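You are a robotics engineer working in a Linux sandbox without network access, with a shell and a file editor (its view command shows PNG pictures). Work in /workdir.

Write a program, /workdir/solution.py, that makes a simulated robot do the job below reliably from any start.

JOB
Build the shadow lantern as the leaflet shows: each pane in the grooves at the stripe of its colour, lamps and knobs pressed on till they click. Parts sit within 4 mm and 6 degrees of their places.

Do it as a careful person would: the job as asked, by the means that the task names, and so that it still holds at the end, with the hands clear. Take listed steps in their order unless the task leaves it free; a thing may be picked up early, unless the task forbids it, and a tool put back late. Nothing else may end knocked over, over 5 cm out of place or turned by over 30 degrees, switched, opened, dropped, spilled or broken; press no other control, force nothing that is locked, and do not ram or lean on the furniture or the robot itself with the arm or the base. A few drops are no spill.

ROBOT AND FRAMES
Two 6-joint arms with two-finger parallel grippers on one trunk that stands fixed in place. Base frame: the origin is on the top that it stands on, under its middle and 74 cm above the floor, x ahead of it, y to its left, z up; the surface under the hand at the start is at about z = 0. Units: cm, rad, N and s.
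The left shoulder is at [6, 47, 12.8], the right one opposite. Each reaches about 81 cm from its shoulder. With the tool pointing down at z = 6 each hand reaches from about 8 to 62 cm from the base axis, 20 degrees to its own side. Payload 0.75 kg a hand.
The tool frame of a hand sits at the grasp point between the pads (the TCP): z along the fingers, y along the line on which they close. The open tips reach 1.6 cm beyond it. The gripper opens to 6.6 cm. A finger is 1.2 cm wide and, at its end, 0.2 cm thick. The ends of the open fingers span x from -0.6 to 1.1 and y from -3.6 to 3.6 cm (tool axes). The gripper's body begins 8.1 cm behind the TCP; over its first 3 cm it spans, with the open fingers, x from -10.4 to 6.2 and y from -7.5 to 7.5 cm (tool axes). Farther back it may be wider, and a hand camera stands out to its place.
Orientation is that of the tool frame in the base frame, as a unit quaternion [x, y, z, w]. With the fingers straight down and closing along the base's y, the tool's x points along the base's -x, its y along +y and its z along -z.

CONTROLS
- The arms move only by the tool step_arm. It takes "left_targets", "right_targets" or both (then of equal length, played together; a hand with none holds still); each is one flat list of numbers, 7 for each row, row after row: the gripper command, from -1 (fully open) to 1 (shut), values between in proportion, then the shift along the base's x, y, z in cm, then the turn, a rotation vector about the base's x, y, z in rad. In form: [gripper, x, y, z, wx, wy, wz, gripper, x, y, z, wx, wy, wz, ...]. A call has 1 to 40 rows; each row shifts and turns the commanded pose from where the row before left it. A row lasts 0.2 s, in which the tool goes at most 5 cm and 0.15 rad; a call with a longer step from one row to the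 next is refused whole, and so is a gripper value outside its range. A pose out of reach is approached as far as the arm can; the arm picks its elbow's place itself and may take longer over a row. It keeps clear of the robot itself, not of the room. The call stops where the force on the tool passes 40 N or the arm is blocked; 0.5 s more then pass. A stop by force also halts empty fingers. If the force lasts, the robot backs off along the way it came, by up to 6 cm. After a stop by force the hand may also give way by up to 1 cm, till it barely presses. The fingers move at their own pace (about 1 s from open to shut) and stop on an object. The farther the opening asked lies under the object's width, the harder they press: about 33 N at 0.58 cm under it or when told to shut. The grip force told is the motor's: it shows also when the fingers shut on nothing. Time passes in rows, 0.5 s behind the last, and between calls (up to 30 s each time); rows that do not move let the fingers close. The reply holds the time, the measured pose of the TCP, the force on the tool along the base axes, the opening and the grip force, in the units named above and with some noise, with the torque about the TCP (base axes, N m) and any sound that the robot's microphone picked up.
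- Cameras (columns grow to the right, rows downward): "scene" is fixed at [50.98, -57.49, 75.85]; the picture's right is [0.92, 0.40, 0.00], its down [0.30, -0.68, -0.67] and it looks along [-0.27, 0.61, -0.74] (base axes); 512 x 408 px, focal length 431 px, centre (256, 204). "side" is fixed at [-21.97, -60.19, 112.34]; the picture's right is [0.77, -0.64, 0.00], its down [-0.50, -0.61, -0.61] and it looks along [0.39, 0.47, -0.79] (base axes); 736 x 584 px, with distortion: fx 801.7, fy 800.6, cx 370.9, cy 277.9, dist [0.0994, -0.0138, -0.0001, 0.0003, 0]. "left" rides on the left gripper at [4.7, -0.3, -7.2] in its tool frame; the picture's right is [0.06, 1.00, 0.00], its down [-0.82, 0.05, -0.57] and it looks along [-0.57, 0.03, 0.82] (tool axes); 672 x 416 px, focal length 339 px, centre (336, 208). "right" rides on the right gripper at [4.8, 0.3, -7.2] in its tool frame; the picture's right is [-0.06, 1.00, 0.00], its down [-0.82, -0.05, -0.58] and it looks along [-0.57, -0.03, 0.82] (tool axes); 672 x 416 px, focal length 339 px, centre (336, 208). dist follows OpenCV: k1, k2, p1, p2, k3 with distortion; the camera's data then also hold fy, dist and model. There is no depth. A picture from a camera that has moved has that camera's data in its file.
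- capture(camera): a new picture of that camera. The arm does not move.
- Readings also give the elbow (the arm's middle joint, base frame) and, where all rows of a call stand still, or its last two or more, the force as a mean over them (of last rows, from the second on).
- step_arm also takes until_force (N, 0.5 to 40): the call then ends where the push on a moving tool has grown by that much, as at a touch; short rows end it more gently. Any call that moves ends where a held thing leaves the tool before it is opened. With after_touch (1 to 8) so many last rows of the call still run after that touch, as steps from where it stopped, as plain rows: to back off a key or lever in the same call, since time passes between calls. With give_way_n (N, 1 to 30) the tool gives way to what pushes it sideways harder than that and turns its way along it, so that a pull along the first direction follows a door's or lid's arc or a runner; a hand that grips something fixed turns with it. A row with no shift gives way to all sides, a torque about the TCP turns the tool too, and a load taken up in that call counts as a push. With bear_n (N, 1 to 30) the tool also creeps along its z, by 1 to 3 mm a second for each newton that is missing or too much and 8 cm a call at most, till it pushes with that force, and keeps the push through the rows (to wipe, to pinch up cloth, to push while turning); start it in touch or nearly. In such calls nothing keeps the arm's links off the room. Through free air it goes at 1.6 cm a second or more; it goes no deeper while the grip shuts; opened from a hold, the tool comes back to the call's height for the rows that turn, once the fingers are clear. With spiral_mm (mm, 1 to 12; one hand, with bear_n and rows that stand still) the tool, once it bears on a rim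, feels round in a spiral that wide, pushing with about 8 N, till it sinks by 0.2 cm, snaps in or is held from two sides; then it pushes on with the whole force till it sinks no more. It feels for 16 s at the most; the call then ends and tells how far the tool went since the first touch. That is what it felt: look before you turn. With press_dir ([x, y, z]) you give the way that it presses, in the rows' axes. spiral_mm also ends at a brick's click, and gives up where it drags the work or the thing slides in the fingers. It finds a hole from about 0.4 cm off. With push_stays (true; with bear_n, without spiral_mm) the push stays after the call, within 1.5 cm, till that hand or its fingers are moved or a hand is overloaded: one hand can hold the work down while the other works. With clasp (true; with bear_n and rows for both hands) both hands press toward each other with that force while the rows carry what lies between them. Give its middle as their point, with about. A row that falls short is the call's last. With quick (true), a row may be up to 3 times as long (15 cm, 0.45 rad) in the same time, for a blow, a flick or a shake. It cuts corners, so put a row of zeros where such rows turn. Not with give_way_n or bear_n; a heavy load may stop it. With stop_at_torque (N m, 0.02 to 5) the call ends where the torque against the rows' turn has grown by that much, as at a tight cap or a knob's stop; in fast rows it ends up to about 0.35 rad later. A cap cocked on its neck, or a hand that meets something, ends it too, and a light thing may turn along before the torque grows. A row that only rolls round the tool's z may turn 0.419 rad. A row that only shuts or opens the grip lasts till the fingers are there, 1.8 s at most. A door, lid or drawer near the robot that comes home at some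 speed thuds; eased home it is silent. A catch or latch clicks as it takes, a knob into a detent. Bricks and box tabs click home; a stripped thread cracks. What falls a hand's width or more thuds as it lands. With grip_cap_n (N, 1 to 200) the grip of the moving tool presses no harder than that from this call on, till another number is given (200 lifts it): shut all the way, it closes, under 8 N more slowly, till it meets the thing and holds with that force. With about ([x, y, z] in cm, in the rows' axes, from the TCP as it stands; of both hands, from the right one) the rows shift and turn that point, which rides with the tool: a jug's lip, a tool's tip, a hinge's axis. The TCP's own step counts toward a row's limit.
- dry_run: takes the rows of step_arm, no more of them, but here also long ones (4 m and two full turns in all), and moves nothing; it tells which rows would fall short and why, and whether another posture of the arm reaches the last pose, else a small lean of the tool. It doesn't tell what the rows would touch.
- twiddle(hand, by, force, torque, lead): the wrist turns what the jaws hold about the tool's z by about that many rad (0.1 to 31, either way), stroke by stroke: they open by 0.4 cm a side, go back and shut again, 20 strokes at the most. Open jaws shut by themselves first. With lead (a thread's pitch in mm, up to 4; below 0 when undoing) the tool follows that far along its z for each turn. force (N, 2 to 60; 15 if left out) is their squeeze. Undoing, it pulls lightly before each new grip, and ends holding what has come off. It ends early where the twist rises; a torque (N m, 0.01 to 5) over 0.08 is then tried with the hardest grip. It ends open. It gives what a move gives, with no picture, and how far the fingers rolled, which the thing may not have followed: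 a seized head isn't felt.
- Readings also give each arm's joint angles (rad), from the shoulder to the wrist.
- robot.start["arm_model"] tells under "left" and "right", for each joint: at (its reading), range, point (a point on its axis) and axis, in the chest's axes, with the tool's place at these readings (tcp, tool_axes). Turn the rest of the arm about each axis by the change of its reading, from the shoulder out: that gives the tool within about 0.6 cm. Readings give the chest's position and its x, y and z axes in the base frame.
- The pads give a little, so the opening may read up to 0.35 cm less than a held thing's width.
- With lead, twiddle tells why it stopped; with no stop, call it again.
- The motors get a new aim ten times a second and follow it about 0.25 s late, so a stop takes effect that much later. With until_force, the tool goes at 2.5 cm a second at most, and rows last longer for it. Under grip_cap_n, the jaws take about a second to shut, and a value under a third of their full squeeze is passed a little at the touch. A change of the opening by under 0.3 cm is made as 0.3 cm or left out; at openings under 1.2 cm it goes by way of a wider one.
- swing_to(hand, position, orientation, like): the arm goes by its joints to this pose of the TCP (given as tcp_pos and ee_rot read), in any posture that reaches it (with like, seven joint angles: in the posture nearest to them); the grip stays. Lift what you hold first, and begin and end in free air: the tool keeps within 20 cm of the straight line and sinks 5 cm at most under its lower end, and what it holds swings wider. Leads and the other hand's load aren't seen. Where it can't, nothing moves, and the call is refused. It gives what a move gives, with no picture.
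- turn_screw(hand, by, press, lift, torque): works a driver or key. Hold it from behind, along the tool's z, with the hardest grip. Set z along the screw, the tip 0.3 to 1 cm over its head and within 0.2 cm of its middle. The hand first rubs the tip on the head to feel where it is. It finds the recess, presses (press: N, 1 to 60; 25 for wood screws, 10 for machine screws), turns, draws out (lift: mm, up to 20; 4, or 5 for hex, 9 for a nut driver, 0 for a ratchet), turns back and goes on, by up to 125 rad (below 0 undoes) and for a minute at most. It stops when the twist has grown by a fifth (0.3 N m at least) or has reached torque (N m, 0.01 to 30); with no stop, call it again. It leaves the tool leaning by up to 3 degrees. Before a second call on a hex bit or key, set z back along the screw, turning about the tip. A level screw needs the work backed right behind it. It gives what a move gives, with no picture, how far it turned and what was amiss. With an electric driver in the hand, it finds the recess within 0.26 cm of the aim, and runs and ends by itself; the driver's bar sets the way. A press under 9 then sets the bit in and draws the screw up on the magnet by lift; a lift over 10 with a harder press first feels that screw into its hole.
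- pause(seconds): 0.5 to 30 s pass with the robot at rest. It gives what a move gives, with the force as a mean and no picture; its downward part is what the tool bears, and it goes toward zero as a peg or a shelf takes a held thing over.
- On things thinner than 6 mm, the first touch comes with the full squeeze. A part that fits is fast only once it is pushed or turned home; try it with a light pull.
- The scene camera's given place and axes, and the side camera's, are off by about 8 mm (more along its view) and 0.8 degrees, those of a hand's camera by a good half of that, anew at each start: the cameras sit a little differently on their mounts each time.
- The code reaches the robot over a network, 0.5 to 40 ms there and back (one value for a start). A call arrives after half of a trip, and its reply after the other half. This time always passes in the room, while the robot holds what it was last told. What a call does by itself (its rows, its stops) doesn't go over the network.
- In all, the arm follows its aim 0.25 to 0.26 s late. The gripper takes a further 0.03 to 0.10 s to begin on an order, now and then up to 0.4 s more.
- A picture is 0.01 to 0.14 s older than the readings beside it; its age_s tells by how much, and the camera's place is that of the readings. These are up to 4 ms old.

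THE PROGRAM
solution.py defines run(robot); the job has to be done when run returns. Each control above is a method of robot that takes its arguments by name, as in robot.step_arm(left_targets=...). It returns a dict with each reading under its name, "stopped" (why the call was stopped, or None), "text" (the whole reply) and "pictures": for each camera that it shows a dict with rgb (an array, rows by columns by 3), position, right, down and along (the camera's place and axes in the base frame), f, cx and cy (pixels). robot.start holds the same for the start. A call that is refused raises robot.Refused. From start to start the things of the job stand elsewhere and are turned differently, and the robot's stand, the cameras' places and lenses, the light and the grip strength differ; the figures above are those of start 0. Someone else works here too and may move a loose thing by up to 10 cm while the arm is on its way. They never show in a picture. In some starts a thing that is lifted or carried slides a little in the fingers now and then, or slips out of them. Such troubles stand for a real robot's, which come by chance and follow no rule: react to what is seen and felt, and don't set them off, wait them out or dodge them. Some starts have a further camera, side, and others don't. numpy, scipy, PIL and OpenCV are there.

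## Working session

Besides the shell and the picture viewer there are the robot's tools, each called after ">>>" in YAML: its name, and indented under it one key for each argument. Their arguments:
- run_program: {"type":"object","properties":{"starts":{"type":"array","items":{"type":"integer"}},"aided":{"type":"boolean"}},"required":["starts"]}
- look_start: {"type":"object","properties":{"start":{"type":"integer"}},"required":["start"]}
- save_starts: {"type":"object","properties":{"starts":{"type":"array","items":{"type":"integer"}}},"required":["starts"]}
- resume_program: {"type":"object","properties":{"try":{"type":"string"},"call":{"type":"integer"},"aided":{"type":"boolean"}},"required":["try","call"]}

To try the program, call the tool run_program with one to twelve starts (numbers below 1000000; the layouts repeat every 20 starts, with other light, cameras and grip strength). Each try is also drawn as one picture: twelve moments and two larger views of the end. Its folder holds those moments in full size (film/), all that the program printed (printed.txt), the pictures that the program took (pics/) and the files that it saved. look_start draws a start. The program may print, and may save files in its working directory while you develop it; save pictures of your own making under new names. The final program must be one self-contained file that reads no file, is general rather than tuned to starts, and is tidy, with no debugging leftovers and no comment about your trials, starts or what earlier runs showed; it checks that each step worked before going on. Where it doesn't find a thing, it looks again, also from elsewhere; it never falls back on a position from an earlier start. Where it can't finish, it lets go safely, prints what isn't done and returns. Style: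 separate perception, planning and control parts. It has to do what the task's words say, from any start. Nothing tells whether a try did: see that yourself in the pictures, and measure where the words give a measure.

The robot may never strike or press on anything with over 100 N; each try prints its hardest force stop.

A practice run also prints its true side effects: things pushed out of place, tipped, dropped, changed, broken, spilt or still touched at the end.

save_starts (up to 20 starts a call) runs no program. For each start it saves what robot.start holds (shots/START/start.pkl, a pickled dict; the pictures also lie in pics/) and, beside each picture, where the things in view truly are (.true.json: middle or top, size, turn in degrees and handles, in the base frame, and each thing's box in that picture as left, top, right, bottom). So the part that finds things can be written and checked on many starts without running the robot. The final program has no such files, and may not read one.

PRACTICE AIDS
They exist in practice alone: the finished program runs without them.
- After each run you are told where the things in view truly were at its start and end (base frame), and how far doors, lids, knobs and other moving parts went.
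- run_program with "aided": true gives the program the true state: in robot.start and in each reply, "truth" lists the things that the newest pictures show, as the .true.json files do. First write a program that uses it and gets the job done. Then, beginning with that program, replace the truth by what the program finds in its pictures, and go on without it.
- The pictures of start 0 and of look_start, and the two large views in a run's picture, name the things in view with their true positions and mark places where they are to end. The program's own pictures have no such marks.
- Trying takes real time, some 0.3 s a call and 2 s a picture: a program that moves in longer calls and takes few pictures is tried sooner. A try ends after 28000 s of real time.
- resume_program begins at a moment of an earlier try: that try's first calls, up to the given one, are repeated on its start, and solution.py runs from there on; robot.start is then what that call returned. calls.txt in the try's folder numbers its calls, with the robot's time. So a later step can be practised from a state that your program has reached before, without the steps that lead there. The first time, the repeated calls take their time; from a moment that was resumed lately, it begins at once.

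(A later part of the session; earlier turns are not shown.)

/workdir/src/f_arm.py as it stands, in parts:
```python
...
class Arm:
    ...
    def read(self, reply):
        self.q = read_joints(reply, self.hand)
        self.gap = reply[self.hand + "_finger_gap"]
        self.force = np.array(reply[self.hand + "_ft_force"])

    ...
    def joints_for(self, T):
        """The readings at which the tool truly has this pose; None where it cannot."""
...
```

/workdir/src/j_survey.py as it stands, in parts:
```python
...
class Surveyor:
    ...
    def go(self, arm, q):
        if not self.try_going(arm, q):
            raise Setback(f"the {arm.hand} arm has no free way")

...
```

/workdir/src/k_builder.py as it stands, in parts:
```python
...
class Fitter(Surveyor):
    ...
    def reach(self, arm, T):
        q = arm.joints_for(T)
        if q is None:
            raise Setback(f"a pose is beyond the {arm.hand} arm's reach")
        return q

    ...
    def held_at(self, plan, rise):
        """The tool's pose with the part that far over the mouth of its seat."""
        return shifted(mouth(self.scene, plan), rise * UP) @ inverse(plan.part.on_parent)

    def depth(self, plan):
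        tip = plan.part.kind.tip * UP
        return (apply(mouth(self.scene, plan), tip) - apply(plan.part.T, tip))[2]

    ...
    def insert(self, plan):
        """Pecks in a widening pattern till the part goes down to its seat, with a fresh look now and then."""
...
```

```bash
cd /workdir && cat src/h_planning.py src/i_drive.py
```

```text
# ======================================================================================
# Planning: free space, routes, viewpoints and grasps
# ======================================================================================

PINCH = np.array([0.35, 0, 1.0])  # the middle of the pads in the tool's frame
ROOM = 1.6                        # the gap kept on the way
HUBS = ((25, 22, 28, 0.9), (30, 35, 27, 0.4), (24, 8, 33, 1.1), (22, 25, 38, 0.9))  # x, y, z, azimuth, left arm
TRUNK = Solid(list(itertools.product((-5.5, 5.5), (-5.5, 5.5), (0, 12))))
MAST = Solid([(x + lean, y, z) for x, y in itertools.product((-3.5, 3.5), repeat=2) for lean, z in ((0, 12), (-19, 70))])
CABINET = Solid(list(itertools.product((12.5, 90), (-100, -56.5), (0, 90))))  # past the table's right end
UNSEEN = Solid(list(itertools.product((8, 50), (-48, 42), (0, 16))))


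def table_solid(level):
    return Solid(list(itertools.product((-60, 120), (-120, 120), (-20, level))))


def leaflet_solid(foot):
    """The leaflet leans back from just behind the parts."""
    return Solid([(x, y, z) for y in (-45, 45) for x, z in ((foot, 0), (foot + 14.4, 32), (foot + 30, 32), (foot + 30, 0))])


def finger_hull(gap):
    return Hull.joined([shape.hull.at(upright(y=side * gap / 2)) for side, shape in FINGERS.items()])


class Space:
    """The room that one arm has among the things and the other arm, as they are now."""

    def __init__(self, scene, arm, without=(), alone=False):
        self.arm, other = arm, scene.other(arm)
        standing = [thing for thing in scene.things if not thing.held and thing not in without]
        level = np.clip(min([TRAY] + [thing.hull().low[:, 2].min() + 0.05 for thing in without]), 0, TRAY)
        furniture = [table_solid(level), TRUNK, MAST, CABINET, leaflet_solid(scene.depth + 2)] + [UNSEEN] * (not scene.surveyed)
        self.fixed = Hull.joined([Hull.of(furniture)] + [thing.hull() for thing in standing])
        self.hand = self._loaded(scene, arm)
        self.other = None if alone else self._body(other, self._loaded(scene, other), other.q)

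    @staticmethod
    def _loaded(scene, arm):
        return Hull.joined([finger_hull(arm.gap), PALM.hull] + [t.kind.shape.hull.at(t.on_parent) for t in scene.on(arm)])

    @staticmethod
    def _body(arm, hand, q):
        chain = arm.chain(q)
        return Hull.joined([hand.at(composed(chain)), FOREARM.hull.at(composed(chain[:8])), ELBOW.hull.at(composed(chain[:6]))])

    def clearance(self, q, hand=None, limit=ROOM):
        body = self._body(self.arm, hand or self.hand, q)
        gap = body.distance(self.fixed, limit)
        return gap if self.other is None else min(gap, body.distance(self.other, limit + 2) - 2)

    def _detours(self, q):
        T = self.arm.pose(q)
        inward = unit((SHOULDERS[self.arm.hand] - T[:3, 3]) * (1, 1, 0))
        steps = ((4, 0), (9, 0), (15, 3), (4, 8), (12, 12), (20, 16))
        return [self.arm.joints_for(shifted(T, rise * UP + back * inward)) for rise, back in steps]

    def _waypoints(self, start, goal):
        """Batches of postures to pass through: first drawn back from both ends, then ever more scattered."""
        side, chance = np.sign(SHOULDERS[self.arm.hand][1]), np.random.default_rng(0)
        hubs = [rigid(tool_turn(-side * azimuth, 0.4), (x, side * y, z)) for x, y, z, azimuth in HUBS]
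        yield self._detours(start) + self._detours(goal) + [self.arm.joints_for(T) for T in hubs] + self.arm.trail[-8:]
        yield [end + (side * swing, 0, -lift, 0, 0, 0) for end in (start, goal) for swing in (0, 0.25, 0.5, 0.75) for lift in (0.2, 0.45, 0.7)]
        for scale in (0.1, 0.2):
            yield [end + scale * chance.normal((0, -0.5, -0.5, 0, 0, 0)) for end in (start, goal) for _ in range(16)]

    def route(self, goal):
        """Postures that lead to the goal with room to spare, by the cheapest way that proves free, if any."""
        nodes = [self.arm.q, goal]
        ends = [(self.arm.pose(q)[:3, 3], self.clearance(q)) for q in nodes]

        def roomy(q):
            tool = self.arm.pose(q)[:3, 3]
            return self.clearance(q) > min(ROOM, *(gap + 0.2 * np.linalg.norm(tool - end) for end, gap in ends)) - 0.1

        @lru_cache(None)
        def length(i, j):
            return stride(self.arm.hand, nodes[i], nodes[j])

        @lru_cache(None)
        def free(i, j):
            count = int(length(i, j) / 1.2) + 1
            coarse_first = sorted(range(1, count), key=lambda k: -(k & -k))
            return all(roomy(nodes[i] + (nodes[j] - nodes[i]) * k / count) for k in coarse_first)

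        for batch in self._waypoints(*nodes):
            nodes += [q for q in batch if q is not None and within_range(q) and roomy(q)]
            queue, reached = [(0.0, 0.0, (0,))], set()
            while queue:
                _, cost, way = heapq.heappop(queue)
                if way[-1] in reached or len(way) > 1 and not free(*way[-2:]):
                    continue
                if way[-1] == 1:
                    return [nodes[k] for k in way[1:]]
                reached.add(way[-1])
                for k in set(range(len(nodes))) - reached:
                    further = cost + 4 + length(way[-1], k)
                    heapq.heappush(queue, (further + length(k, 1), further, way + (k,)))
        return None


def stride(hand, a, b):
    """How far the tool goes between two postures, with a turn counted at the hand's length."""
    step = twist_between(forward(hand, a), forward(hand, b))
    return max(np.linalg.norm(step[:3]), 28 * np.linalg.norm(step[3:]), 25 * np.abs(b - a).max())


def bearing(arm, point):
    x, y, _ = point - SHOULDERS[arm.hand]
    return np.arctan2(y, x)


def viewpoint(arm, target, swing, tilt, distance):
    """The posture that shows the target over the fingertips; swing and tilt are in degrees."""
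    R = tool_turn(bearing(arm, target) + swing * DEG, tilt * DEG)
    eye = target - distance * R @ rot_y(-22 * DEG) @ UP
    return arm.joints_for(rigid(R, eye - R @ arm.mount.T[:3, 3]))


@dataclass
class Plan:
    arm: Arm
    part: Thing
    turn: float       # about the part's axis: the side from which it is taken
    pinch: np.ndarray  # the pads' middle and the tool's axes, in the part's frame so turned
    seat: np.ndarray   # on the base, turned to suit the arm
    cost: float
    origin: np.ndarray = None  # the tool's pose where it took the part

    def grasp(self):
        return self.part.T @ upright(yaw=self.turn) @ self.pinch @ rigid(None, -PINCH)


def backed(T, distance):
    """A tool pose drawn back and up."""
    return shifted(T, distance * unit(UP - 1.5 * T[:3, 2]))


def effort(space, fingers, poses):
    """How awkward these tool poses are: near things, near the end of the reach, or with a twisted wrist."""
    cost = 0
    for T in poses:
        q = space.arm.joints_for(T)
        if q is None:
            return np.inf
        tight, roomy = fingers.at(T).distance(space.fixed, 1.3), space.clearance(q, PALM.hull, 2.2)
        if tight < 0.1 or roomy < 0.7:
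            return np.inf
        cost = max(cost, 1.5 * (1.3 - tight) ** 2 + (2.2 - roomy) ** 2 + 6 * max(0, 1 - q[2]) ** 2
                   + 0.4 * q[3] ** 2 + 0.05 * q[5] ** 2)
    return cost


def plans_for(scene, arm, parts, seat, retreat):
    """The grasps of one arm that serve both where a part is and at the seat; a retreat makes them shallower."""
    kind = parts[0].kind
    turns = np.arange(0, 6.28, kind.period or 20 * DEG)
    spaces = {part: Space(scene, arm, [part], alone=True) for part in parts}
    wide, narrow = finger_hull(kind.opening), finger_hull(kind.release)
    for (rank, (x, y, z, azimuth)), tilt in itertools.product(enumerate(kind.pinches), range(0, 61, 5)):
        pinch = rigid(tool_turn(azimuth, tilt * DEG), (x, y, z)) @ upright(z=-retreat)
        holds = [upright(yaw=turn) @ pinch @ rigid(None, -PINCH) for turn in turns]
        placing = [effort(spaces[parts[0]], narrow, [shifted(T, kind.clear * UP), T, backed(T, 2), backed(T, 5)])
                   for T in scene.base.T @ seat @ holds]
        for part in parts if np.isfinite(min(placing)) else ():
            taking = [effort(spaces[part], wide, [T, backed(T, 3), backed(T, 6), shifted(T, kind.lift * UP)])
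                      for T in part.T @ holds]
            cost = min(placing) + min(taking) + (tilt / 45) ** 2 + 0.05 * rank + 0.7 * (arm.hand != kind.hand)
            if np.isfinite(cost):
                yield Plan(arm, part, turns[np.argmin(taking)], pinch, seat @ upright(yaw=turns[np.argmin(placing)]), cost)


def plan_move(scene, parts, seat):
    for retreat in (0, 0.25, 0.45):
        plans = [plan for arm in scene.arms.values() for plan in plans_for(scene, arm, parts, seat, retreat)]
        if plans:
            return min(plans, key=lambda plan: plan.cost)
    raise Setback(f"no grasp of the {parts[0].kind.name} suits its seat")


def hosts_of(scene, kind, seat):
    """The seated parts that guide a part to its seat."""
    return [thing for thing in scene.on(scene.base)
            if thing.kind is kind.host and np.linalg.norm((thing.on_parent - seat)[:2, 3]) < kind.span + 1.5]


def mouth(scene, plan):
    """The pose in which the part begins to go in, allowing for the lean of what guides it."""
    kind, T = plan.part.kind, shifted(plan.seat, plan.part.kind.entry * UP)
    hosts = hosts_of(scene, kind, plan.seat)
    if hosts:
        tops = np.array([apply(host.on_parent, (T[2, 3] + kind.tip - host.on_parent[2, 3]) * UP) for host in hosts]) @ (1, 1j, 0)
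        nominal = np.array([nearest_seat(host) for host in hosts]) @ (1, 1j, 0)
        twist = np.angle(np.vdot(nominal - nominal.mean(), tops) + 1e-6)
        T = rigid(rot_z(twist) @ T[:3, :3], (tops.mean().real, tops.mean().imag, T[2, 3]))
    return scene.base.T @ T


def nearest_seat(thing):
    seats = [seat[:3, 3] for step in LEAFLET for kind, seat in step if kind is thing.kind]
    return min(seats, key=lambda seat: np.linalg.norm(seat - thing.on_parent[:3, 3]))


def misgiving(scene, plan, information=None):
    """How unsure it is where a held part is against its seat, in cm, now or after some new information."""
    chain = plan.part.chain({plan.arm: plan.arm.stance()})
    cov = scene.belief.cov if information is None else scene.belief.informed(information)
    motions = [plan.part.kind.gauge[:5] @ scene.belief.sensitivity(host.chain(), chain)
               for host in hosts_of(scene, plan.part.kind, plan.seat) or [scene.base]]
    return np.sqrt(np.mean([np.trace(motion @ cov @ motion.T) for motion in motions]))


def ranked_views(scene, plan, subjects):
    """Postures of the other arm, each with the misgiving that its camera would leave; the best first."""
    observer, kind, belief = scene.other(plan.arm), plan.part.kind, scene.belief
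    space, target = Space(scene, observer), apply(plan.part.T, kind.tip * UP)
    views = []
    for swing, tilt, distance in itertools.product(range(-90, 91, 18), (10, 30, 48), (17, 24)):
        postures = (viewpoint(observer, target, swing, tilt, distance + kind.span / 2 + more) for more in (0, 3))
        q = next((q for q in postures if q is not None and space.clearance(q) >= ROOM), None)
        if q is None:
            continue
        shot = scene.imagine(observer, q)
        scene.stage([shot], subjects)
        information = np.zeros_like(belief.cov)
        for contour in contours_of([shot], gap=7):
            link = belief.sensitivity(shot.chain, contour.item.chain)
            information += link.T @ contour.evidence(np.full(len(contour), 0.8))[0] @ link
        views.append((misgiving(scene, plan, information), q))
    return sorted(views, key=lambda view: view[0])


# ======================================================================================
# Control 1: moving soft, sticky joints
# ======================================================================================

class Setback(Exception):
    """A step did not go as planned; it may be tried again."""


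def eased(count):
    return (1 - np.cos(np.pi * np.arange(1, count + 1) / count)) / 2


class Drive:
    """Commands one arm. A joint rests at its command less a sag and less a drag against its last motion."""

    SAG = np.array([0, -8, 15, 0, -22, 0]) * 1e-3
    DRAG = np.array([3, 10, 8, 3, 3.5, 2]) * 1e-3
    SCATTER = np.array([1.5, 2, 2.5, 2.5, 3, 3]) * 1e-3
    DRIFT = np.array([0.008, 0.025, 0.025, 0.012, 0.02, 0.012])  # of the sag, with the arm's travel
    STIFFNESS = np.array([100, 265, 290, 55, 110, 20]) * 100.0   # N cm / rad

    def __init__(self, robot, arm, arms, start):
        self.robot, self.arm, self.arms, self.hand = robot, arm, arms, arm.hand
        self.aim = rigid(DOWN, start[arm.hand + "_tcp_pos"])
        self.sag, self.drag = self.SAG.copy(), self.DRAG.copy()
        self.doubt = np.tile(np.diag([0.01, 0.003]) ** 2, (6, 1, 1))
        self.grip, self.sounds = -1.0, []

    def send(self, commands, **options):
        """Plays joint commands, one for each row."""
        for first in range(0, len(commands), 40):
            rows, aims = [], [self.aim] + [forward(self.hand, c) for c in commands[first:first + 40]]
            for a, b in zip(aims, aims[1:]):
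                rows += [self.grip, *(b[:3, 3] - a[:3, 3]), *rotvec(b[:3, :3] @ a[:3, :3].T)]
            self._call(rows, **options)
            self.aim = aims[-1]

    def _call(self, rows, **options):
        try:
            reply = self.robot.step_arm(**{self.hand + "_targets": [float(x) for x in rows]}, **options)
        except self.robot.Refused as refusal:
            raise Setback(f"a move of the {self.hand} arm was refused ({refusal})") from refusal
        for arm in self.arms:
            arm.read(reply)
        self.sounds += [line for line in reply["text"].splitlines() if line.startswith("heard")]
        if extra(reply): print("      text", extra(reply))  # DBG
        if reply["stopped"] or "out of reach" in reply["text"]:
            self.aim = forward(self.hand, self.arm.q)
            self.doubt[:, 0, 0] += 0.005 ** 2
            raise Setback(f"the {self.hand} arm was stopped ({reply['stopped']})")

    def _play(self, legs, free, slack=True):
        """Plays legs of postures. A free move touches nothing; with slack it ends with the joints unloaded."""
        start = last = self.arm.q
        commands, ways = [], np.zeros(6)
        for leg in legs:
            steps = np.diff([last, *leg], axis=0)
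            for posture, step in zip(leg, steps):
                ways = np.where(np.abs(steps).sum(0) > 0.0015, np.sign(step), ways)
                commands.append(posture + self.sag + self.drag * ways)
            last = leg[-1]
        self.send(commands + commands[-1:] + [last + self.sag] * slack)
        if free:
            self._learn(last - self.arm.q, ways, np.abs(last - start).max())

    def _learn(self, shortfall, ways, travel):
        """A Kalman update of each joint's sag and drag."""
        self.doubt[:, 0, 0] += (0.0009 + self.DRIFT * travel) ** 2
        self.doubt[:, 1, 1] += (0.0002 + 0.001 * travel) ** 2
        slope = np.c_[np.ones(6), ways]
        link = np.einsum("jab,jb->ja", self.doubt, slope)
        gain = link / ((link * slope).sum(1) + self.SCATTER ** 2 + (self.drag * (ways == 0)) ** 2)[:, None]
        self.sag += gain[:, 0] * shortfall
        self.drag = np.clip(self.drag + gain[:, 1] * shortfall, 0.001, 0.018)
        self.doubt -= gain[:, :, None] * link[:, None]

    def follow(self, path, pace=3.5):
        """Goes from posture to posture through free air, at most pace cm a row."""
        self._play([a + eased(int(1.5 * stride(self.hand, a, b) / pace) + 2)[:, None] * (b - a)
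                    for a, b in zip([self.arm.q, *path], path)], True)

    def line(self, *poses, pace=1.0, free=True, slack=True):
        """Takes the tool straight from pose to pose."""
        legs = []
        for a, b in zip([self.arm.pose(), *poses], poses):
            twist = twist_between(a, b)
            count = int(1.5 * max(np.linalg.norm(twist[:3]), 20 * np.linalg.norm(twist[3:])) / pace) + 2
            legs.append([self.arm.joints_for(nudged(a, twist * share)) for share in eased(count)])
            if any(q is None for q in legs[-1]):
                raise Setback(f"a straight move is beyond the {self.hand} arm's reach")
        self._play(legs, free, slack)

    def push(self, posture, point, force):
        """Bears down at a point on the tool, with each joint commanded just so far that it keeps the posture."""
        torques = -force * jacobian(self.hand, posture, point)[2]
        self._ramp(posture + self.sag + torques / self.STIFFNESS)

    def relax(self):
        self._ramp(self.arm.q + self.sag)

    def _ramp(self, command):
        start = backward(self.hand, self.aim)
        self.send([*(start + eased(4)[:, None] * (command - start)), command])

    def fingers(self, gap, squeeze=200):
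        self.grip = float(np.clip(1 - 2 * gap / OPEN, -1, 1))
        self._call([self.grip, 0, 0, 0, 0, 0, 0], grip_cap_n=squeeze)
```

```bash
cd /workdir && cat src/j_survey.py src/k_builder.py
```

```text
# ======================================================================================
# Control 2: looking around
# ======================================================================================

# Viewpoints as (swing, tilt, distance); the swing is outward for positive values.
BASE_VIEWS = [(0, 5, 34), (50, 22, 37), (-35, 8, 34), (80, 5, 33), (0, 25, 38), (25, 12, 35)]
TRAY_VIEWS = {"right": [((20, -24, 2), 20, 5, 32), ((30, -32, 2), -45, 10, 33), ((35, -22, 4), 45, 10, 32), ((26, -22, 2), -50, 10, 33)],
              "left": [((22, 26, 2), 0, 5, 32), ((24, 16, 2), 45, 10, 33), ((37, 20, 4), 45, 15, 34), ((34, 18, 3), -30, 10, 33)]}
CLOSE_VIEWS = [(25, 15, 27), (-25, 15, 27), (0, 30, 32), (50, 30, 32)]
REST_VIEWS = [(0, 28, 43), (20, 25, 43), (0, 20, 45), (40, 20, 45)]
PARKED = np.array([0.3, -0.7, 2.0, 0, 1.3, 0])
STANDS = (PANE_RACK, POST_RACK, SPINDLE_BLOCK)
LOOSE = {DRUM: 1, FRAME: 1, WHEEL: 1, LAMP: 2, KNOB: 4}


class Surveyor:
    """Moves the cameras about to find the base and the parts."""

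    def __init__(self, robot):
        self.scene = Scene(robot)
        arms = list(self.scene.arms.values())
        self.drives = {arm: Drive(robot, arm, arms, robot.start) for arm in arms}

    def try_going(self, arm, q):
        """Takes an arm to a posture if there is a free way; says whether there was one."""
        path = Space(self.scene, arm).route(q)
        if path and np.abs(q - arm.q).max() > 0.01:
            arm.trail += [arm.q, *path[:-1]]
            self.drives[arm].follow(path)
        if not path: print("  no way", arm.hand, arm.q, q)  # DBG
        return bool(path)

    def go(self, arm, q):
        if not self.try_going(arm, q):
            raise Setback(f"the {arm.hand} arm has no free way")

    def face(self, arm, target, views):
        """Brings the camera to the first of these viewpoints that is free; says whether there was one."""
        space, outward = Space(self.scene, arm), -np.sign(SHOULDERS[arm.hand][1])
        for swing, tilt, distance in views:
            q = viewpoint(arm, np.array(target, float), outward * swing, tilt, distance)
            if q is not None and space.clearance(q) >= ROOM and self.try_going(arm, q):
                return True
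        return False

    def site(self):
        base = self.scene.base
        return base.middle if base else np.append(np.mean(AREAS["base"], 1), DECK)

    def rest(self, arm):
        """Draws an arm back to its own side, from where it overlooks the base."""
        if not self.face(arm, self.site(), REST_VIEWS):
            raise Setback(f"the {arm.hand} arm cannot draw back")

    def park(self, arm):
        """Draws an arm so far out that the other one can work on its side."""
        self.go(arm, PARKED * (np.sign(-SHOULDERS[arm.hand][1]), 1, 1, 1, 1, 1))

    def sight(self, arm, thing):
        """The share of a thing's edges that the camera finds about where it was, and their count."""
        scene = self.scene
        root = thing.parent or thing
        group = [root] + scene.on(root) if root is not scene.base else list(dict.fromkeys([root, thing] + scene.on(thing)))
        scene.belief.loosen(root.pose, spread(0.15, 0.03, 0.2, 0.6))
        for member in group[1:] if root is not scene.base else ():
            scene.belief.loosen(member.pose, spread(0.03, 0.02, 0.4, 0.4))
        found = scene.study([scene.photograph(arm)], group, search)
        print("  spot", arm.hand, thing.kind.name, [np.round(v, 2).tolist() for v in found.values()], thing.middle)  # DBG
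        return found[thing]

    def inspect(self, arm, thing):
        """Looks for a thing at its known place from one side after another; says whether it is there."""
        sightings = (self.sight(arm, thing) for view in CLOSE_VIEWS if self.face(arm, thing.middle, [view]))
        return any(share >= SEEN and points >= 12 for share, points in sightings)

    def nearer_first(self, thing):
        return sorted(self.drives, key=lambda arm: np.linalg.norm(thing.middle - SHOULDERS[arm.hand]))

    def seek(self, thing, arms):
        """Searches ever wider around its last place for a thing that is no longer there."""
        scene, place = self.scene, thing.middle * (1, 1, 0)
        scene.surveyed = False
        try:
            for reach, arm in itertools.product((12, 20), arms):
                way = heading(bearing(arm, place))
                shots = [scene.photograph(arm) for swing, tilt in ((25, 8), (-25, 18)) for step in (-0.6, 0, 0.6)
                         if self.face(arm, place + step * reach * way, [(swing, tilt, 35), (0, tilt + 10, 40)])]
                self.rest(arm)
                if shots and scene.relocate(thing, shots, reach):
                    return True
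            return False
        finally:
            scene.surveyed = True

    def calibrate(self, arm):
        """Learns the arm's errors from the base and the fingers as its camera sees them."""
        scene, sightings = self.scene, 0
        for view in BASE_VIEWS:
            if sightings < 3 and self.face(arm, self.site(), [view]):
                shots = [scene.photograph(arm)]
                found = scene.study(shots, [arm], Fit if sightings else search)
                print(arm.hand, "fingers", np.round(found[arm], 2))  # DBG
                if scene.base is None:
                    sightings += scene.find_base(shots) is not None
                else:
                    found = scene.study(shots, [scene.base], search)[scene.base]
                    print(arm.hand, "base", np.round(found, 2))  # DBG
                    sightings += found[0] >= SEEN
        if sightings < 2:
            raise Setback(f"the {arm.hand} camera does not find the base")

    def missing(self, arm):
        kinds = [thing.kind for thing in self.scene.things]
        wanted = {**dict.fromkeys(STANDS, 1), **LOOSE}
        return {kind: n - kinds.count(kind) for kind, n in wanted.items() if kind.hand == arm.hand and n > kinds.count(kind)}

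    def scan(self, arm):
        """Looks over the arm's side, again from elsewhere while something is missing."""
        for turn in (0, 30, -25):
            if not self.missing(arm):
                break
            shots = [self.scene.photograph(arm) for target, swing, tilt, distance in TRAY_VIEWS[arm.hand]
                     if self.face(arm, target, [(swing + turn, tilt, distance), (turn, 5, distance + 2)])]
            for kind, count in self.missing(arm).items():
                if kind in STANDS:
                    self.scene.find_stand(kind, shots, AREAS[arm.hand])
                else:
                    self.scene.find(kind, shots, AREAS[arm.hand], count)

    def survey(self):
        scene = self.scene
        for hand in ("right", "left"):
            arm = scene.arms[hand]
            self.rest(scene.other(arm))
            self.calibrate(arm)
            self.scan(arm)
        scene.surveyed = True
        scene.depth = max(thing.hull().high[:, 0].max() for thing in scene.things)


# ======================================================================================
# Control 3: taking a part and seating it
# ======================================================================================

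PECKS = 16
SLIDE = np.array([0.3, 0.02, 0.4, 0.004, 0.06, 0.004])  # how far a part may slide between the pads


class Fitter(Surveyor):
    """Carries out a plan, step by step; a step that fails raises a Setback."""

    def reach(self, arm, T):
        q = arm.joints_for(T)
        if q is None:
            raise Setback(f"a pose is beyond the {arm.hand} arm's reach")
        return q

    def make_room(self, plan):
        """Takes the idle arm out of the way; the working one goes first where it hems that one in."""
        idle = self.scene.other(plan.arm)
        withdraw = self.park if idle is self.nearer_first(plan.part)[0] else self.rest
        try:
            withdraw(idle)
        except Setback:
            self.rest(plan.arm)
            withdraw(idle)
        if idle.gap < OPEN - 0.3:
            self.drives[idle].fingers(OPEN)

    def gripping(self, plan):
        kind = plan.part.kind
        return max(0.1, 0.6 * kind.width - 0.2) < plan.arm.gap < kind.width + 0.35

    def take(self, plan):
        scene, arm, part, kind = self.scene, plan.arm, plan.part, plan.part.kind
        drive = self.drives[arm]
        self.go(arm, self.reach(arm, backed(plan.grasp(), 6)))
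        drive.fingers(kind.opening)
        if self.sight(arm, part)[0] < SEEN:
            if not self.inspect(arm, part):
                raise Setback(f"the {kind.name} is not where it was")
            self.go(arm, self.reach(arm, backed(plan.grasp(), 6)))
        drive.line(backed(plan.grasp(), 2.5))
        drive.line(plan.grasp(), pace=0.8)
        print("  grasp error", twist_between(plan.grasp(), arm.pose()), end="")  # DBG
        drive.fingers(0, kind.squeeze)
        print("  gap", arm.gap, "error", twist_between(plan.grasp(), arm.pose()))  # DBG
        if not self.gripping(plan):
            raise Setback(f"the fingers missed the {kind.name}")
        plan.origin = arm.pose()
        slip = inverse(plan.origin) @ plan.grasp() @ rigid(None, PINCH)
        slip = rigid(rot_y(rotvec(slip[:3, :3])[1]), slip[:3, 3] * (1, 0, 1))
        scene.put(part, slip, kind.grip_doubt, arm, inverse(plan.pinch))
        drive.line(shifted(plan.origin, kind.lift * UP), free=False)

    def held_at(self, plan, rise):
        """The tool's pose with the part that far over the mouth of its seat."""
        return shifted(mouth(self.scene, plan), rise * UP) @ inverse(plan.part.on_parent)

    def depth(self, plan):
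        tip = plan.part.kind.tip * UP
        return (apply(mouth(self.scene, plan), tip) - apply(plan.part.T, tip))[2]

    def subjects(self, plan):
        return [plan.part, self.scene.base] + hosts_of(self.scene, plan.part.kind, plan.seat)

    def look(self, plan, arm, subjects=None):
        """Measures the held part, which may have slid, and what it goes onto; gives those that were seen."""
        scene, part = self.scene, plan.part
        if not self.gripping(plan):
            raise Setback(f"the {part.kind.name} has left the fingers")
        found = scene.study([scene.photograph(arm)], subjects or self.subjects(plan), partial(search_with_jump, part.pose, SLIDE))
        print("  look", arm.hand, [np.round(v, 2).tolist() for v in found.values()], "doubt %.3f" % misgiving(scene, plan), "grip", twist_between(rigid(None, PINCH), part.pose.T), "off", self.off(plan))  # DBG
        return {subject for subject, (share, points) in found.items() if share >= SEEN}

    def bring(self, plan):
        scene, arm, kind = self.scene, plan.arm, plan.part.kind
        share, points = self.sight(scene.other(arm), scene.base)
        if points > 80 and share < SEEN:
            raise Setback("the base is not where it was")
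        self.go(arm, self.reach(arm, self.held_at(plan, kind.clear - kind.entry + 0.5)))
        scene.belief.loosen(plan.part.pose, 0.5 * kind.grip_doubt)
        scene.belief.loosen(scene.base.pose, spread(0.05, 0, 0, 0.3))
        self.look(plan, arm)
        self.drives[arm].line(self.held_at(plan, 1.1))

    def observe(self, plan):
        """Measures the held part against its seat with both hands' cameras, from as many sides as help."""
        scene, observer = self.scene, self.scene.other(plan.arm)
        seen = self.look(plan, plan.arm)
        for count in range(3):
            doubt = misgiving(scene, plan)
            if count and doubt < 0.03:
                break
            views = [q for hope, q in ranked_views(scene, plan, self.subjects(plan)) if hope < 0.85 * doubt or not count]
            if not any(self.try_going(observer, q) for q in views[:6]):
                break
            seen |= self.look(plan, observer)
        if plan.part not in seen or len(seen) < 2:
            raise Setback(f"the {plan.part.kind.name} is not seen over its seat")

    def look_again(self, plan):
        """Measures anew after a touch, which may have shifted the held part, its hosts and the base."""
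        scene = self.scene
        scene.belief.loosen(plan.part.pose, plan.part.kind.grip_doubt * (0.5, 0.2, 0.5, 0.4, 0.8, 0.4))
        scene.belief.loosen(scene.base.pose, spread(0.04, 0, 0, 0.25))
        for host in self.subjects(plan)[2:]:
            scene.belief.loosen(host.pose, spread(0.015, 0, 0.2, 0.7))
        for arm in (plan.arm, scene.other(plan.arm)):
            self.look(plan, arm)

    def hover(self, plan, offset):
        """Brings the part down to just over a spot at the mouth of its seat, till it comes to rest there."""
        high, low = (shifted(self.held_at(plan, rise), offset) for rise in (0.9, 0.35))
        tip = apply(plan.part.on_parent, plan.part.kind.tip * UP)
        for count in range(5):
            self.drives[plan.arm].line(*[high] * int(self.depth(plan) > -0.7), low, pace=0.5, slack=False)
            miss = apply(plan.arm.pose(), tip) - apply(low, tip)
            print("    hover", (10 * miss).round(1), end="")  # DBG
            if np.linalg.norm(miss * (1, 1, 0.4)) < 0.1 + 0.02 * count:
                break
        print()  # DBG

    def sink(self, plan, offset):
        """Lowers the part in short steps till something bears it; gives how far it then is over its seat."""
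        arm, entry, borne = plan.arm, plan.part.kind.entry, False
        depth, unladen = self.depth(plan), arm.force[2]
        while not borne and depth < entry:
            goal = min(max(0.22, depth + np.clip(0.6 * depth, 0.3, 1.5)), entry + 0.25)
            self.drives[arm].line(shifted(self.held_at(plan, -goal), offset), pace=0.5, free=False, slack=False)
            step, depth = goal - depth, self.depth(plan)
            borne = goal - depth > 0.65 * step or goal - depth > 0.12 and arm.force[2] > unladen + 3.5
            print("      sink %.2f" % goal, self.off(plan), "F", arm.force)  # DBG
        return entry - depth

    def insert(self, plan):
        """Pecks in a widening pattern till the part goes down to its seat, with a fresh look now and then."""
        kind, drive = plan.part.kind, self.drives[plan.arm]
        for count in range(PECKS):
            if count and count % (2 if kind.lever > 3 else 3) == 0:
                drive.line(self.held_at(plan, 1.0), pace=0.5)
                self.look_again(plan)
            offset = 0.045 * np.sqrt(max(0, count - 1)) * heading(2.4 * count)
            print("   peck", count, (10 * offset[:2]).round(1), end="")  # DBG
            self.hover(plan, offset)
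            left = self.sink(plan, offset)
            if kind.home < left < kind.entry - 0.35:
                drive.relax()
                self.look_again(plan)
                left = self.sink(plan, 0 * offset)
            if left < kind.home:
                return
        raise Setback(f"the {kind.name} does not find its seat")

    def press(self, plan):
        """Pushes harder and harder till the part clicks."""
        arm, drive, posture = plan.arm, self.drives[plan.arm], plan.arm.q
        foot = (forward(arm.hand, posture) @ plan.part.on_parent)[:3, 3]
        for force in range(10, plan.part.kind.press + 1, 5):
            drive.push(posture, foot, force)
            print("    push", force, self.off(plan), "F", arm.force)  # DBG
            if any(word in sound for sound in drive.sounds for word in ("snap", "click")):
                return
        raise Setback(f"the {plan.part.kind.name} does not click")

    def let_go(self, plan):
        drive = self.drives[plan.arm]
        drive.relax()
        drive.fingers(plan.part.kind.release)

    def back_off(self, arm):
        tool = arm.pose()
        self.drives[arm].line(backed(tool, 2), pace=0.6)
        self.drives[arm].line(backed(tool, 5))

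    def seat(self, plan):
        """Brings the held part to its seat and leaves it there."""
        kind = plan.part.kind
        self.bring(plan)
        self.observe(plan)
        mark(self, plan, "over")  # DBG
        self.drives[plan.arm].sounds.clear()
        self.insert(plan)
        if kind.press:
            self.press(plan)
        self.let_go(plan)
        self.scene.put(plan.part, plan.seat, spread(0.05, 0.15, 0.4, 2 * bool(kind.period)), self.scene.base)
        self.back_off(plan.arm)

    def confirm(self, plan):
        """Checks with both cameras that the part sits where it should."""
        scene, part = self.scene, plan.part
        scene.belief.loosen(scene.base.pose, spread(0.1, 0, 0, 0.6))
        share, points = scene.study([scene.photograph(arm) for arm in self.drives], self.subjects(plan), search)[part]
        print("  confirm", round(share, 2), points, twist_between(plan.seat, part.on_parent))  # DBG
        if share < SEEN and not any(self.inspect(arm, part) for arm in (plan.arm, scene.other(plan.arm))):
            raise Setback(f"the {part.kind.name} is not seen at its seat")
        miss = twist_between(plan.seat, part.on_parent)
        if np.linalg.norm(miss[:3]) > 0.35 or lean_of(part.on_parent) > 5 * DEG:
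            raise Setback(f"the {part.kind.name} does not sit right")
        mark(self, plan, "done")  # DBG

    def off(self, plan):  # DBG
        tip, M, T = plan.part.kind.tip * UP, mouth(self.scene, plan), plan.part.T  # DBG
        return np.r_[10 * (apply(T, tip) - apply(M, tip)), 1000 * rotvec(T[:3, :3] @ M[:3, :3].T)].round(1)  # DBG
```

```bash
cd /workdir && cat src/l_job.py dev/harness.py dev/x_exp.py dev/build.py dev/sum.py
```

```text
# ======================================================================================
# The job: the leaflet's steps, and what to do after a setback
# ======================================================================================

ATTEMPTS = 6


class Builder(Fitter):

    def __init__(self, robot):
        super().__init__(robot)
        self.plan, self.seated = None, []

    def agenda(self):
        """The seats in the leaflet's order; within a step, the far ones first."""
        base = self.scene.base.T
        return [task for step in LEAFLET for task in
                sorted(step, key=lambda task: -np.linalg.norm((base @ task[1])[:3, 3] - SHOULDERS[task[0].hand]))]

    def install(self, kind, seat):
        scene = self.scene
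        if not (self.plan and self.plan.part.held):
            self.plan = None
            self.plan = plan_move(scene, [t for t in scene.things if t.kind is kind and t not in self.seated], seat)
            print(kind.name, self.plan.arm.hand, "tilt %.0f cost %.1f" % (np.degrees(np.arccos(-self.plan.pinch[2, 2])), self.plan.cost), seat[:3, 3])  # DBG
            self.make_room(self.plan)
            self.take(self.plan)
        self.seat(self.plan)
        self.confirm(self.plan)
        self.seated.append(self.plan.part)
        self.plan = None

    def rise(self, plan):
        """Draws the working hand out of whatever it is at, with the part if it still holds that."""
        scene, arm, part = self.scene, plan.arm, plan.part
        self.drives[arm].relax()
        if part.held and not self.gripping(plan):
            scene.put(part, upright(*part.middle[:2]), spread(0.1, 0.1, 1, 1))
        if part.held:
            rise = part.kind.clear - part.kind.entry + self.depth(plan) + 0.5
            near = np.linalg.norm((part.T - mouth(scene, plan))[:2, 3]) < 3
            self.drives[arm].line(shifted(arm.pose(), (max(rise, 0.5) if near else 0.5) * UP), pace=0.7, free=False)
        elif Space(scene, arm).clearance(arm.q) < ROOM:
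            self.drives[arm].fingers(max(arm.gap, part.kind.release))
            self.back_off(arm)

    def track_down(self, thing, arms):
        """Makes sure where a thing is, at its known place or elsewhere."""
        if not any(self.inspect(arm, thing) for arm in arms[:1]) and not self.seek(thing, arms):
            raise Setback(f"the {thing.kind.name} is nowhere to be seen")

    def regroup(self, kind):
        """After a setback: draws the arms back and makes sure of the base and of the part."""
        scene, plan = self.scene, self.plan
        if plan:
            self.rise(plan)
        free = [arm for arm in self.nearer_first(scene.base) if not scene.on(arm)]
        for arm in sorted(self.drives, key=lambda arm: plan is not None and arm is plan.arm):
            self.rest(arm)
        for arm in free:
            self.drives[arm].fingers(OPEN)
        self.track_down(scene.base, free)
        self.rest(free[0])
        if plan and plan.part.held:
            scene.belief.loosen(plan.part.pose, SLIDE)
            self.look(plan, plan.arm, [plan.part])
            return
        parts = [plan.part] if plan else [t for t in scene.things if t.kind is kind and t not in self.seated]
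        for thing in [part.parent for part in parts if part.parent not in (None, scene.base)][:1] + parts:
            arms = self.nearer_first(thing)
            self.track_down(thing, arms)
            self.rest(arms[0])

    def complete(self, kind, seat):
        for attempt in range(ATTEMPTS):
            try:
                if attempt:
                    self.regroup(kind)
                return self.install(kind, seat)
            except Setback as setback:
                print(f"Setback: {setback}.")
                print("!!", setback, "call", self.scene.robot.n)  # DBG
        raise Setback(f"the {kind.name} could not be seated")

    def put_back(self, plan):
        """Sets the held part down where it was taken."""
        arm, drive = plan.arm, self.drives[plan.arm]
        self.rise(plan)
        if plan.part.held:
            self.go(arm, self.reach(arm, shifted(plan.origin, (plan.part.kind.lift + 1) * UP)))
            for rise in np.arange(plan.part.kind.lift, -0.6, -0.3):
                goal = shifted(plan.origin, rise * UP)
                drive.line(goal, pace=0.5, free=False, slack=False)
                if arm.pose()[2, 3] > goal[2, 3] + 0.3:
                    break
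            self.let_go(plan)
            self.scene.put(plan.part, plan.part.T, spread(0.1, 0.1, 1, 1))
            self.back_off(arm)

    def stand_down(self):
        """Lets go of what is still held and takes the hands clear."""
        steps = [partial(self.put_back, self.plan)] if self.plan else []
        for step in steps + [partial(self.rest, arm) for arm in [*self.drives] * 2]:
            try:
                step()
            except Setback as setback:
                print(f"Setback: {setback}.")

    def build(self):
        try:
            self.survey()
            for kind, seat in self.agenda():
                self.complete(kind, seat)
        except Setback as setback:
            left = [kind.name for step in LEAFLET for kind, _ in step]
            for part in self.seated:
                left.remove(part.kind.name)
            print(f"Not finished: {setback}. Still to be seated: {', '.join(left)}.")
        else:
            print("The lantern is built.")
        self.stand_down()


def run(robot):
    Builder(robot).build()
# ---- development harness (appended to the program for practice runs only)
import pickle as _pk, time as _time, traceback as _tb, sys as _sys, io as _io, os as _os
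np.set_printoptions(linewidth=200, suppress=True, precision=3)
class Logged:
    def __init__(s, robot):
        s.r=robot; s.start=robot.start; s.Refused=robot.Refused; s.log=[]; s.n=0; s.first=0; s.clock=0; s.truth={}; s.note(robot.start)
    def note(s,rep):
        for t in rep.get('truth') or []: pass
        if rep.get('truth'): s.truth=rep['truth']
    def __getattr__(s,name):
        f=getattr(s.r,name)
        def call(**kw):
            rep=f(**kw); s.n+=1; s.note(rep); s.last=rep; s.clock=rep.get('clock',s.clock)
            r=dict(rep); r['pictures']={c:{k:v for k,v in p.items() if k!='rgb'} for c,p in (rep.get('pictures') or {}).items()}
            s.log.append((s.n,name,kw,r)); return rep
        return call
    def save(s):
        st=dict(s.start); st['pictures']={c:{k:v for k,v in p.items() if k!='rgb'} for c,p in (st.get('pictures') or {}).items()}
        _pk.dump((st,s.log),open('log.pkl','wb'))
def _consts():
    return {n:v for n,v in globals().items() if isinstance(v,(Kind,Stand,Shape,type)) and not n.startswith('_')}
def dump_state(obj,robot,name):
    ids={id(v):n for n,v in _consts().items() if not isinstance(v,type) or v.__module__==Kind.__module__}
    class P(_pk.Pickler):
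        def persistent_id(s,o):
            return 'robot' if o is robot else ids.get(id(o))
    with open(name,'wb') as f: P(f).dump(obj)
def load_state(name,robot):
    class U(_pk.Unpickler):
        def persistent_load(s,n): return robot if n=='robot' else globals()[n]
    return U(open(name,'rb')).load()
def extra(rep):
    import re
    return [l for l in rep['text'].split('\n') if not re.match(r'(left|right)(_| joints allow)|clock|chest',l)]
def tr(robot,name,at=None):
    c=[t for t in robot.truth if name in t['name']]
    if at is not None: c=sorted(c,key=lambda t:np.linalg.norm(np.array(t['centre'])-at))[:1]
    return [(t['centre'],t['foot_top_z'],t['yaw'],t['tilt']) for t in c]
def experiment(body):
    def run(robot):
        robot=Logged(robot); t=_time.time(); so=_sys.stdout; _sys.stdout=open('out.txt','w',buffering=1)
        try: body(robot)
        except Exception: print(_tb.format_exc())
        _sys.stdout=so; print('time',_time.time()-t); robot.save()
    return run
def mark(job,plan,what):
    robot=job.scene.robot; part=plan.part; n=robot.n+robot.first
    print('  ==',what,'call',n,'clock',robot.clock,'true',tr(robot,part.kind.name.split()[-1],part.middle),'mine',part.middle,'base',[b[::2] for b in tr(robot,'base')],job.scene.base.T[:3,3],'drag',(1e3*job.drives[plan.arm].drag).round())
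    dump_state((job,plan),robot,f's{n}.pkl')
def resumed(robot,run,call):
    robot.first=call; r=load_state(f'/workdir/runs/{run}/s{call}.pkl',robot); r[0].__class__=Builder; return r
def remaining(job):
    sc=job.scene
    return [(k,s) for k,s in job.agenda() if not any(t.kind is k and np.linalg.norm((t.on_parent-s)[:3,3])<1.5 for t in sc.on(sc.base))]
@experiment
def run(robot):
    print(_os.getcwd()); Builder(robot).build()
import sys,glob
s=''.join(open(f).read() for f in sorted(glob.glob('/workdir/src/*.py')))
for x in sys.argv[1:]: s+='\n\n'+open(f'/workdir/dev/{x}.py').read()
open('/workdir/solution.py','w').write(s); compile(s,'solution.py','exec'); print(len(s.splitlines()),'lines')
import sys,glob,re
for d in sorted(glob.glob(f'/workdir/runs/{sys.argv[1]}*')):
    try: L=open(d+'/out.txt').read().split('\n')
    except OSError: continue
    out=[]
    for l in L:
        if ' cost ' in l: out.append([l.split()[0][:3]+('*' if 0 else ''),0,''])
        elif out and l.startswith('   peck'): out[-1][1]+=1
        elif out and l.startswith('    push'): out[-1][2]='/'+l.split()[1]
        elif l.startswith('!!'): out.append(['['+l[3:70]+']','',''])
    last=[l for l in L if l.strip()][-1]
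    print(d.split('/')[-1],' '.join(f'{a}{b}{c}' for a,b,c in out),'|',last[:90] if not last.startswith('  ==') else 'END')
```

```bash
cd /workdir && cat dev/util.py | head -30 && python3 - <<'E'
import sys; sys.path.insert(0,'dev')
import re
def sub(f,a,b):
    s=open(f).read(); assert s.count(a)==1,(f,a,s.count(a)); open(f,'w').write(s.replace(a,b))
sub('src/k_builder.py','''    def reach(self, arm, T):
        q = arm.joints_for(T)
        if q is None:
''','''    def reach(self, arm, *poses):
        """The posture for the first of these poses that is within reach."""
        q = next((q for q in map(arm.joints_for, poses) if q is not None), None)
        if q is None:
''')
sub('src/k_builder.py','''        self.go(arm, self.reach(arm, self.held_at(plan, kind.clear - kind.entry + 0.5)))
''','''        self.go(arm, self.reach(arm, *(self.held_at(plan, kind.clear - kind.entry + more) for more in (0.5, 0, -0.4))))
''')
sub('src/l_job.py','''            rise = part.kind.clear - part.kind.entry + self.depth(plan) + 0.5
''','''            rise = part.kind.clear - part.kind.entry + self.depth(plan) - 0.4
''')
E
python3 dev/build.py harness x_exp
```

```text
import sys,glob,json,pickle,re,os
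import numpy as np, cv2
np.set_printoptions(linewidth=200,suppress=True,precision=3)
sys.path[:0]=['/workdir/dev','/workdir']
from mont import mont
from zoom import zoom
def load_src(g,upto='z'):
    for f in sorted(glob.glob('/workdir/src/*.py')):
        if os.path.basename(f)[0]<=upto: exec(compile(open(f).read(),f,'exec'),g)
def picfile(f):
    j=json.load(open(f[:-4]+'.json')); j['rgb']=cv2.imread(f)[...,::-1]; return j
def camT(p):
    R=np.array([p['right'],p['down'],p['along']]).T; u,_,v=np.linalg.svd(R); T=np.eye(4); T[:3,:3]=u@v; T[:3,3]=p['position']; return T
def sub(f,a,b,n=1):
    s=open(f).read(); assert a in s,(f,a); open(f,'w').write(s.replace(a,b) if n==0 else s.replace(a,b,n))
def overlay(shot,fit,s=2,box=None,gamma=.7,hull=False):
    im=cv2.resize(shot.rgb[...,::-1].astype(np.uint8),None,fx=s,fy=s,interpolation=cv2.INTER_CUBIC); im=(255*(im/255.)**gamma).astype(np.uint8)
    for c in (fit.contours if hasattr(fit,'contours') else fit):
        if c.shot is not shot: continue
        T=shot.placed[c.item]; px=shot.pixels(c.points@T[:3,:3].T+T[:3,3])
        for u,h in zip(px,c.hits()):
            cv2.circle(im,(int((u[0]+.5)*s*8-4),int((u[1]+.5)*s*8-4)),7,(0,255,0) if h>.3 else (255,0,255),-1,cv2.LINE_AA,3)
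    if box is not None: im=im[max(0,int(box[1]*s)):int(box[3]*s),max(0,int(box[0]*s)):int(box[2]*s)]
    return im
class Replay:
    """serves a logged try: exact=True call by call, else the readings just before each next picture"""
    Refused=Exception
    def __init__(s,run,exact=False,first=0):
        s.dir=glob.glob(f'/workdir/runs/{run}')[0]; s.start,s.log=pickle.load(open(s.dir+'/log.pkl','rb')); s.k=first; s.exact=exact
        s.files=sorted(f for f in glob.glob(s.dir+'/pics/*.png') if not os.path.basename(f).startswith('000_'))
2085 lines
```

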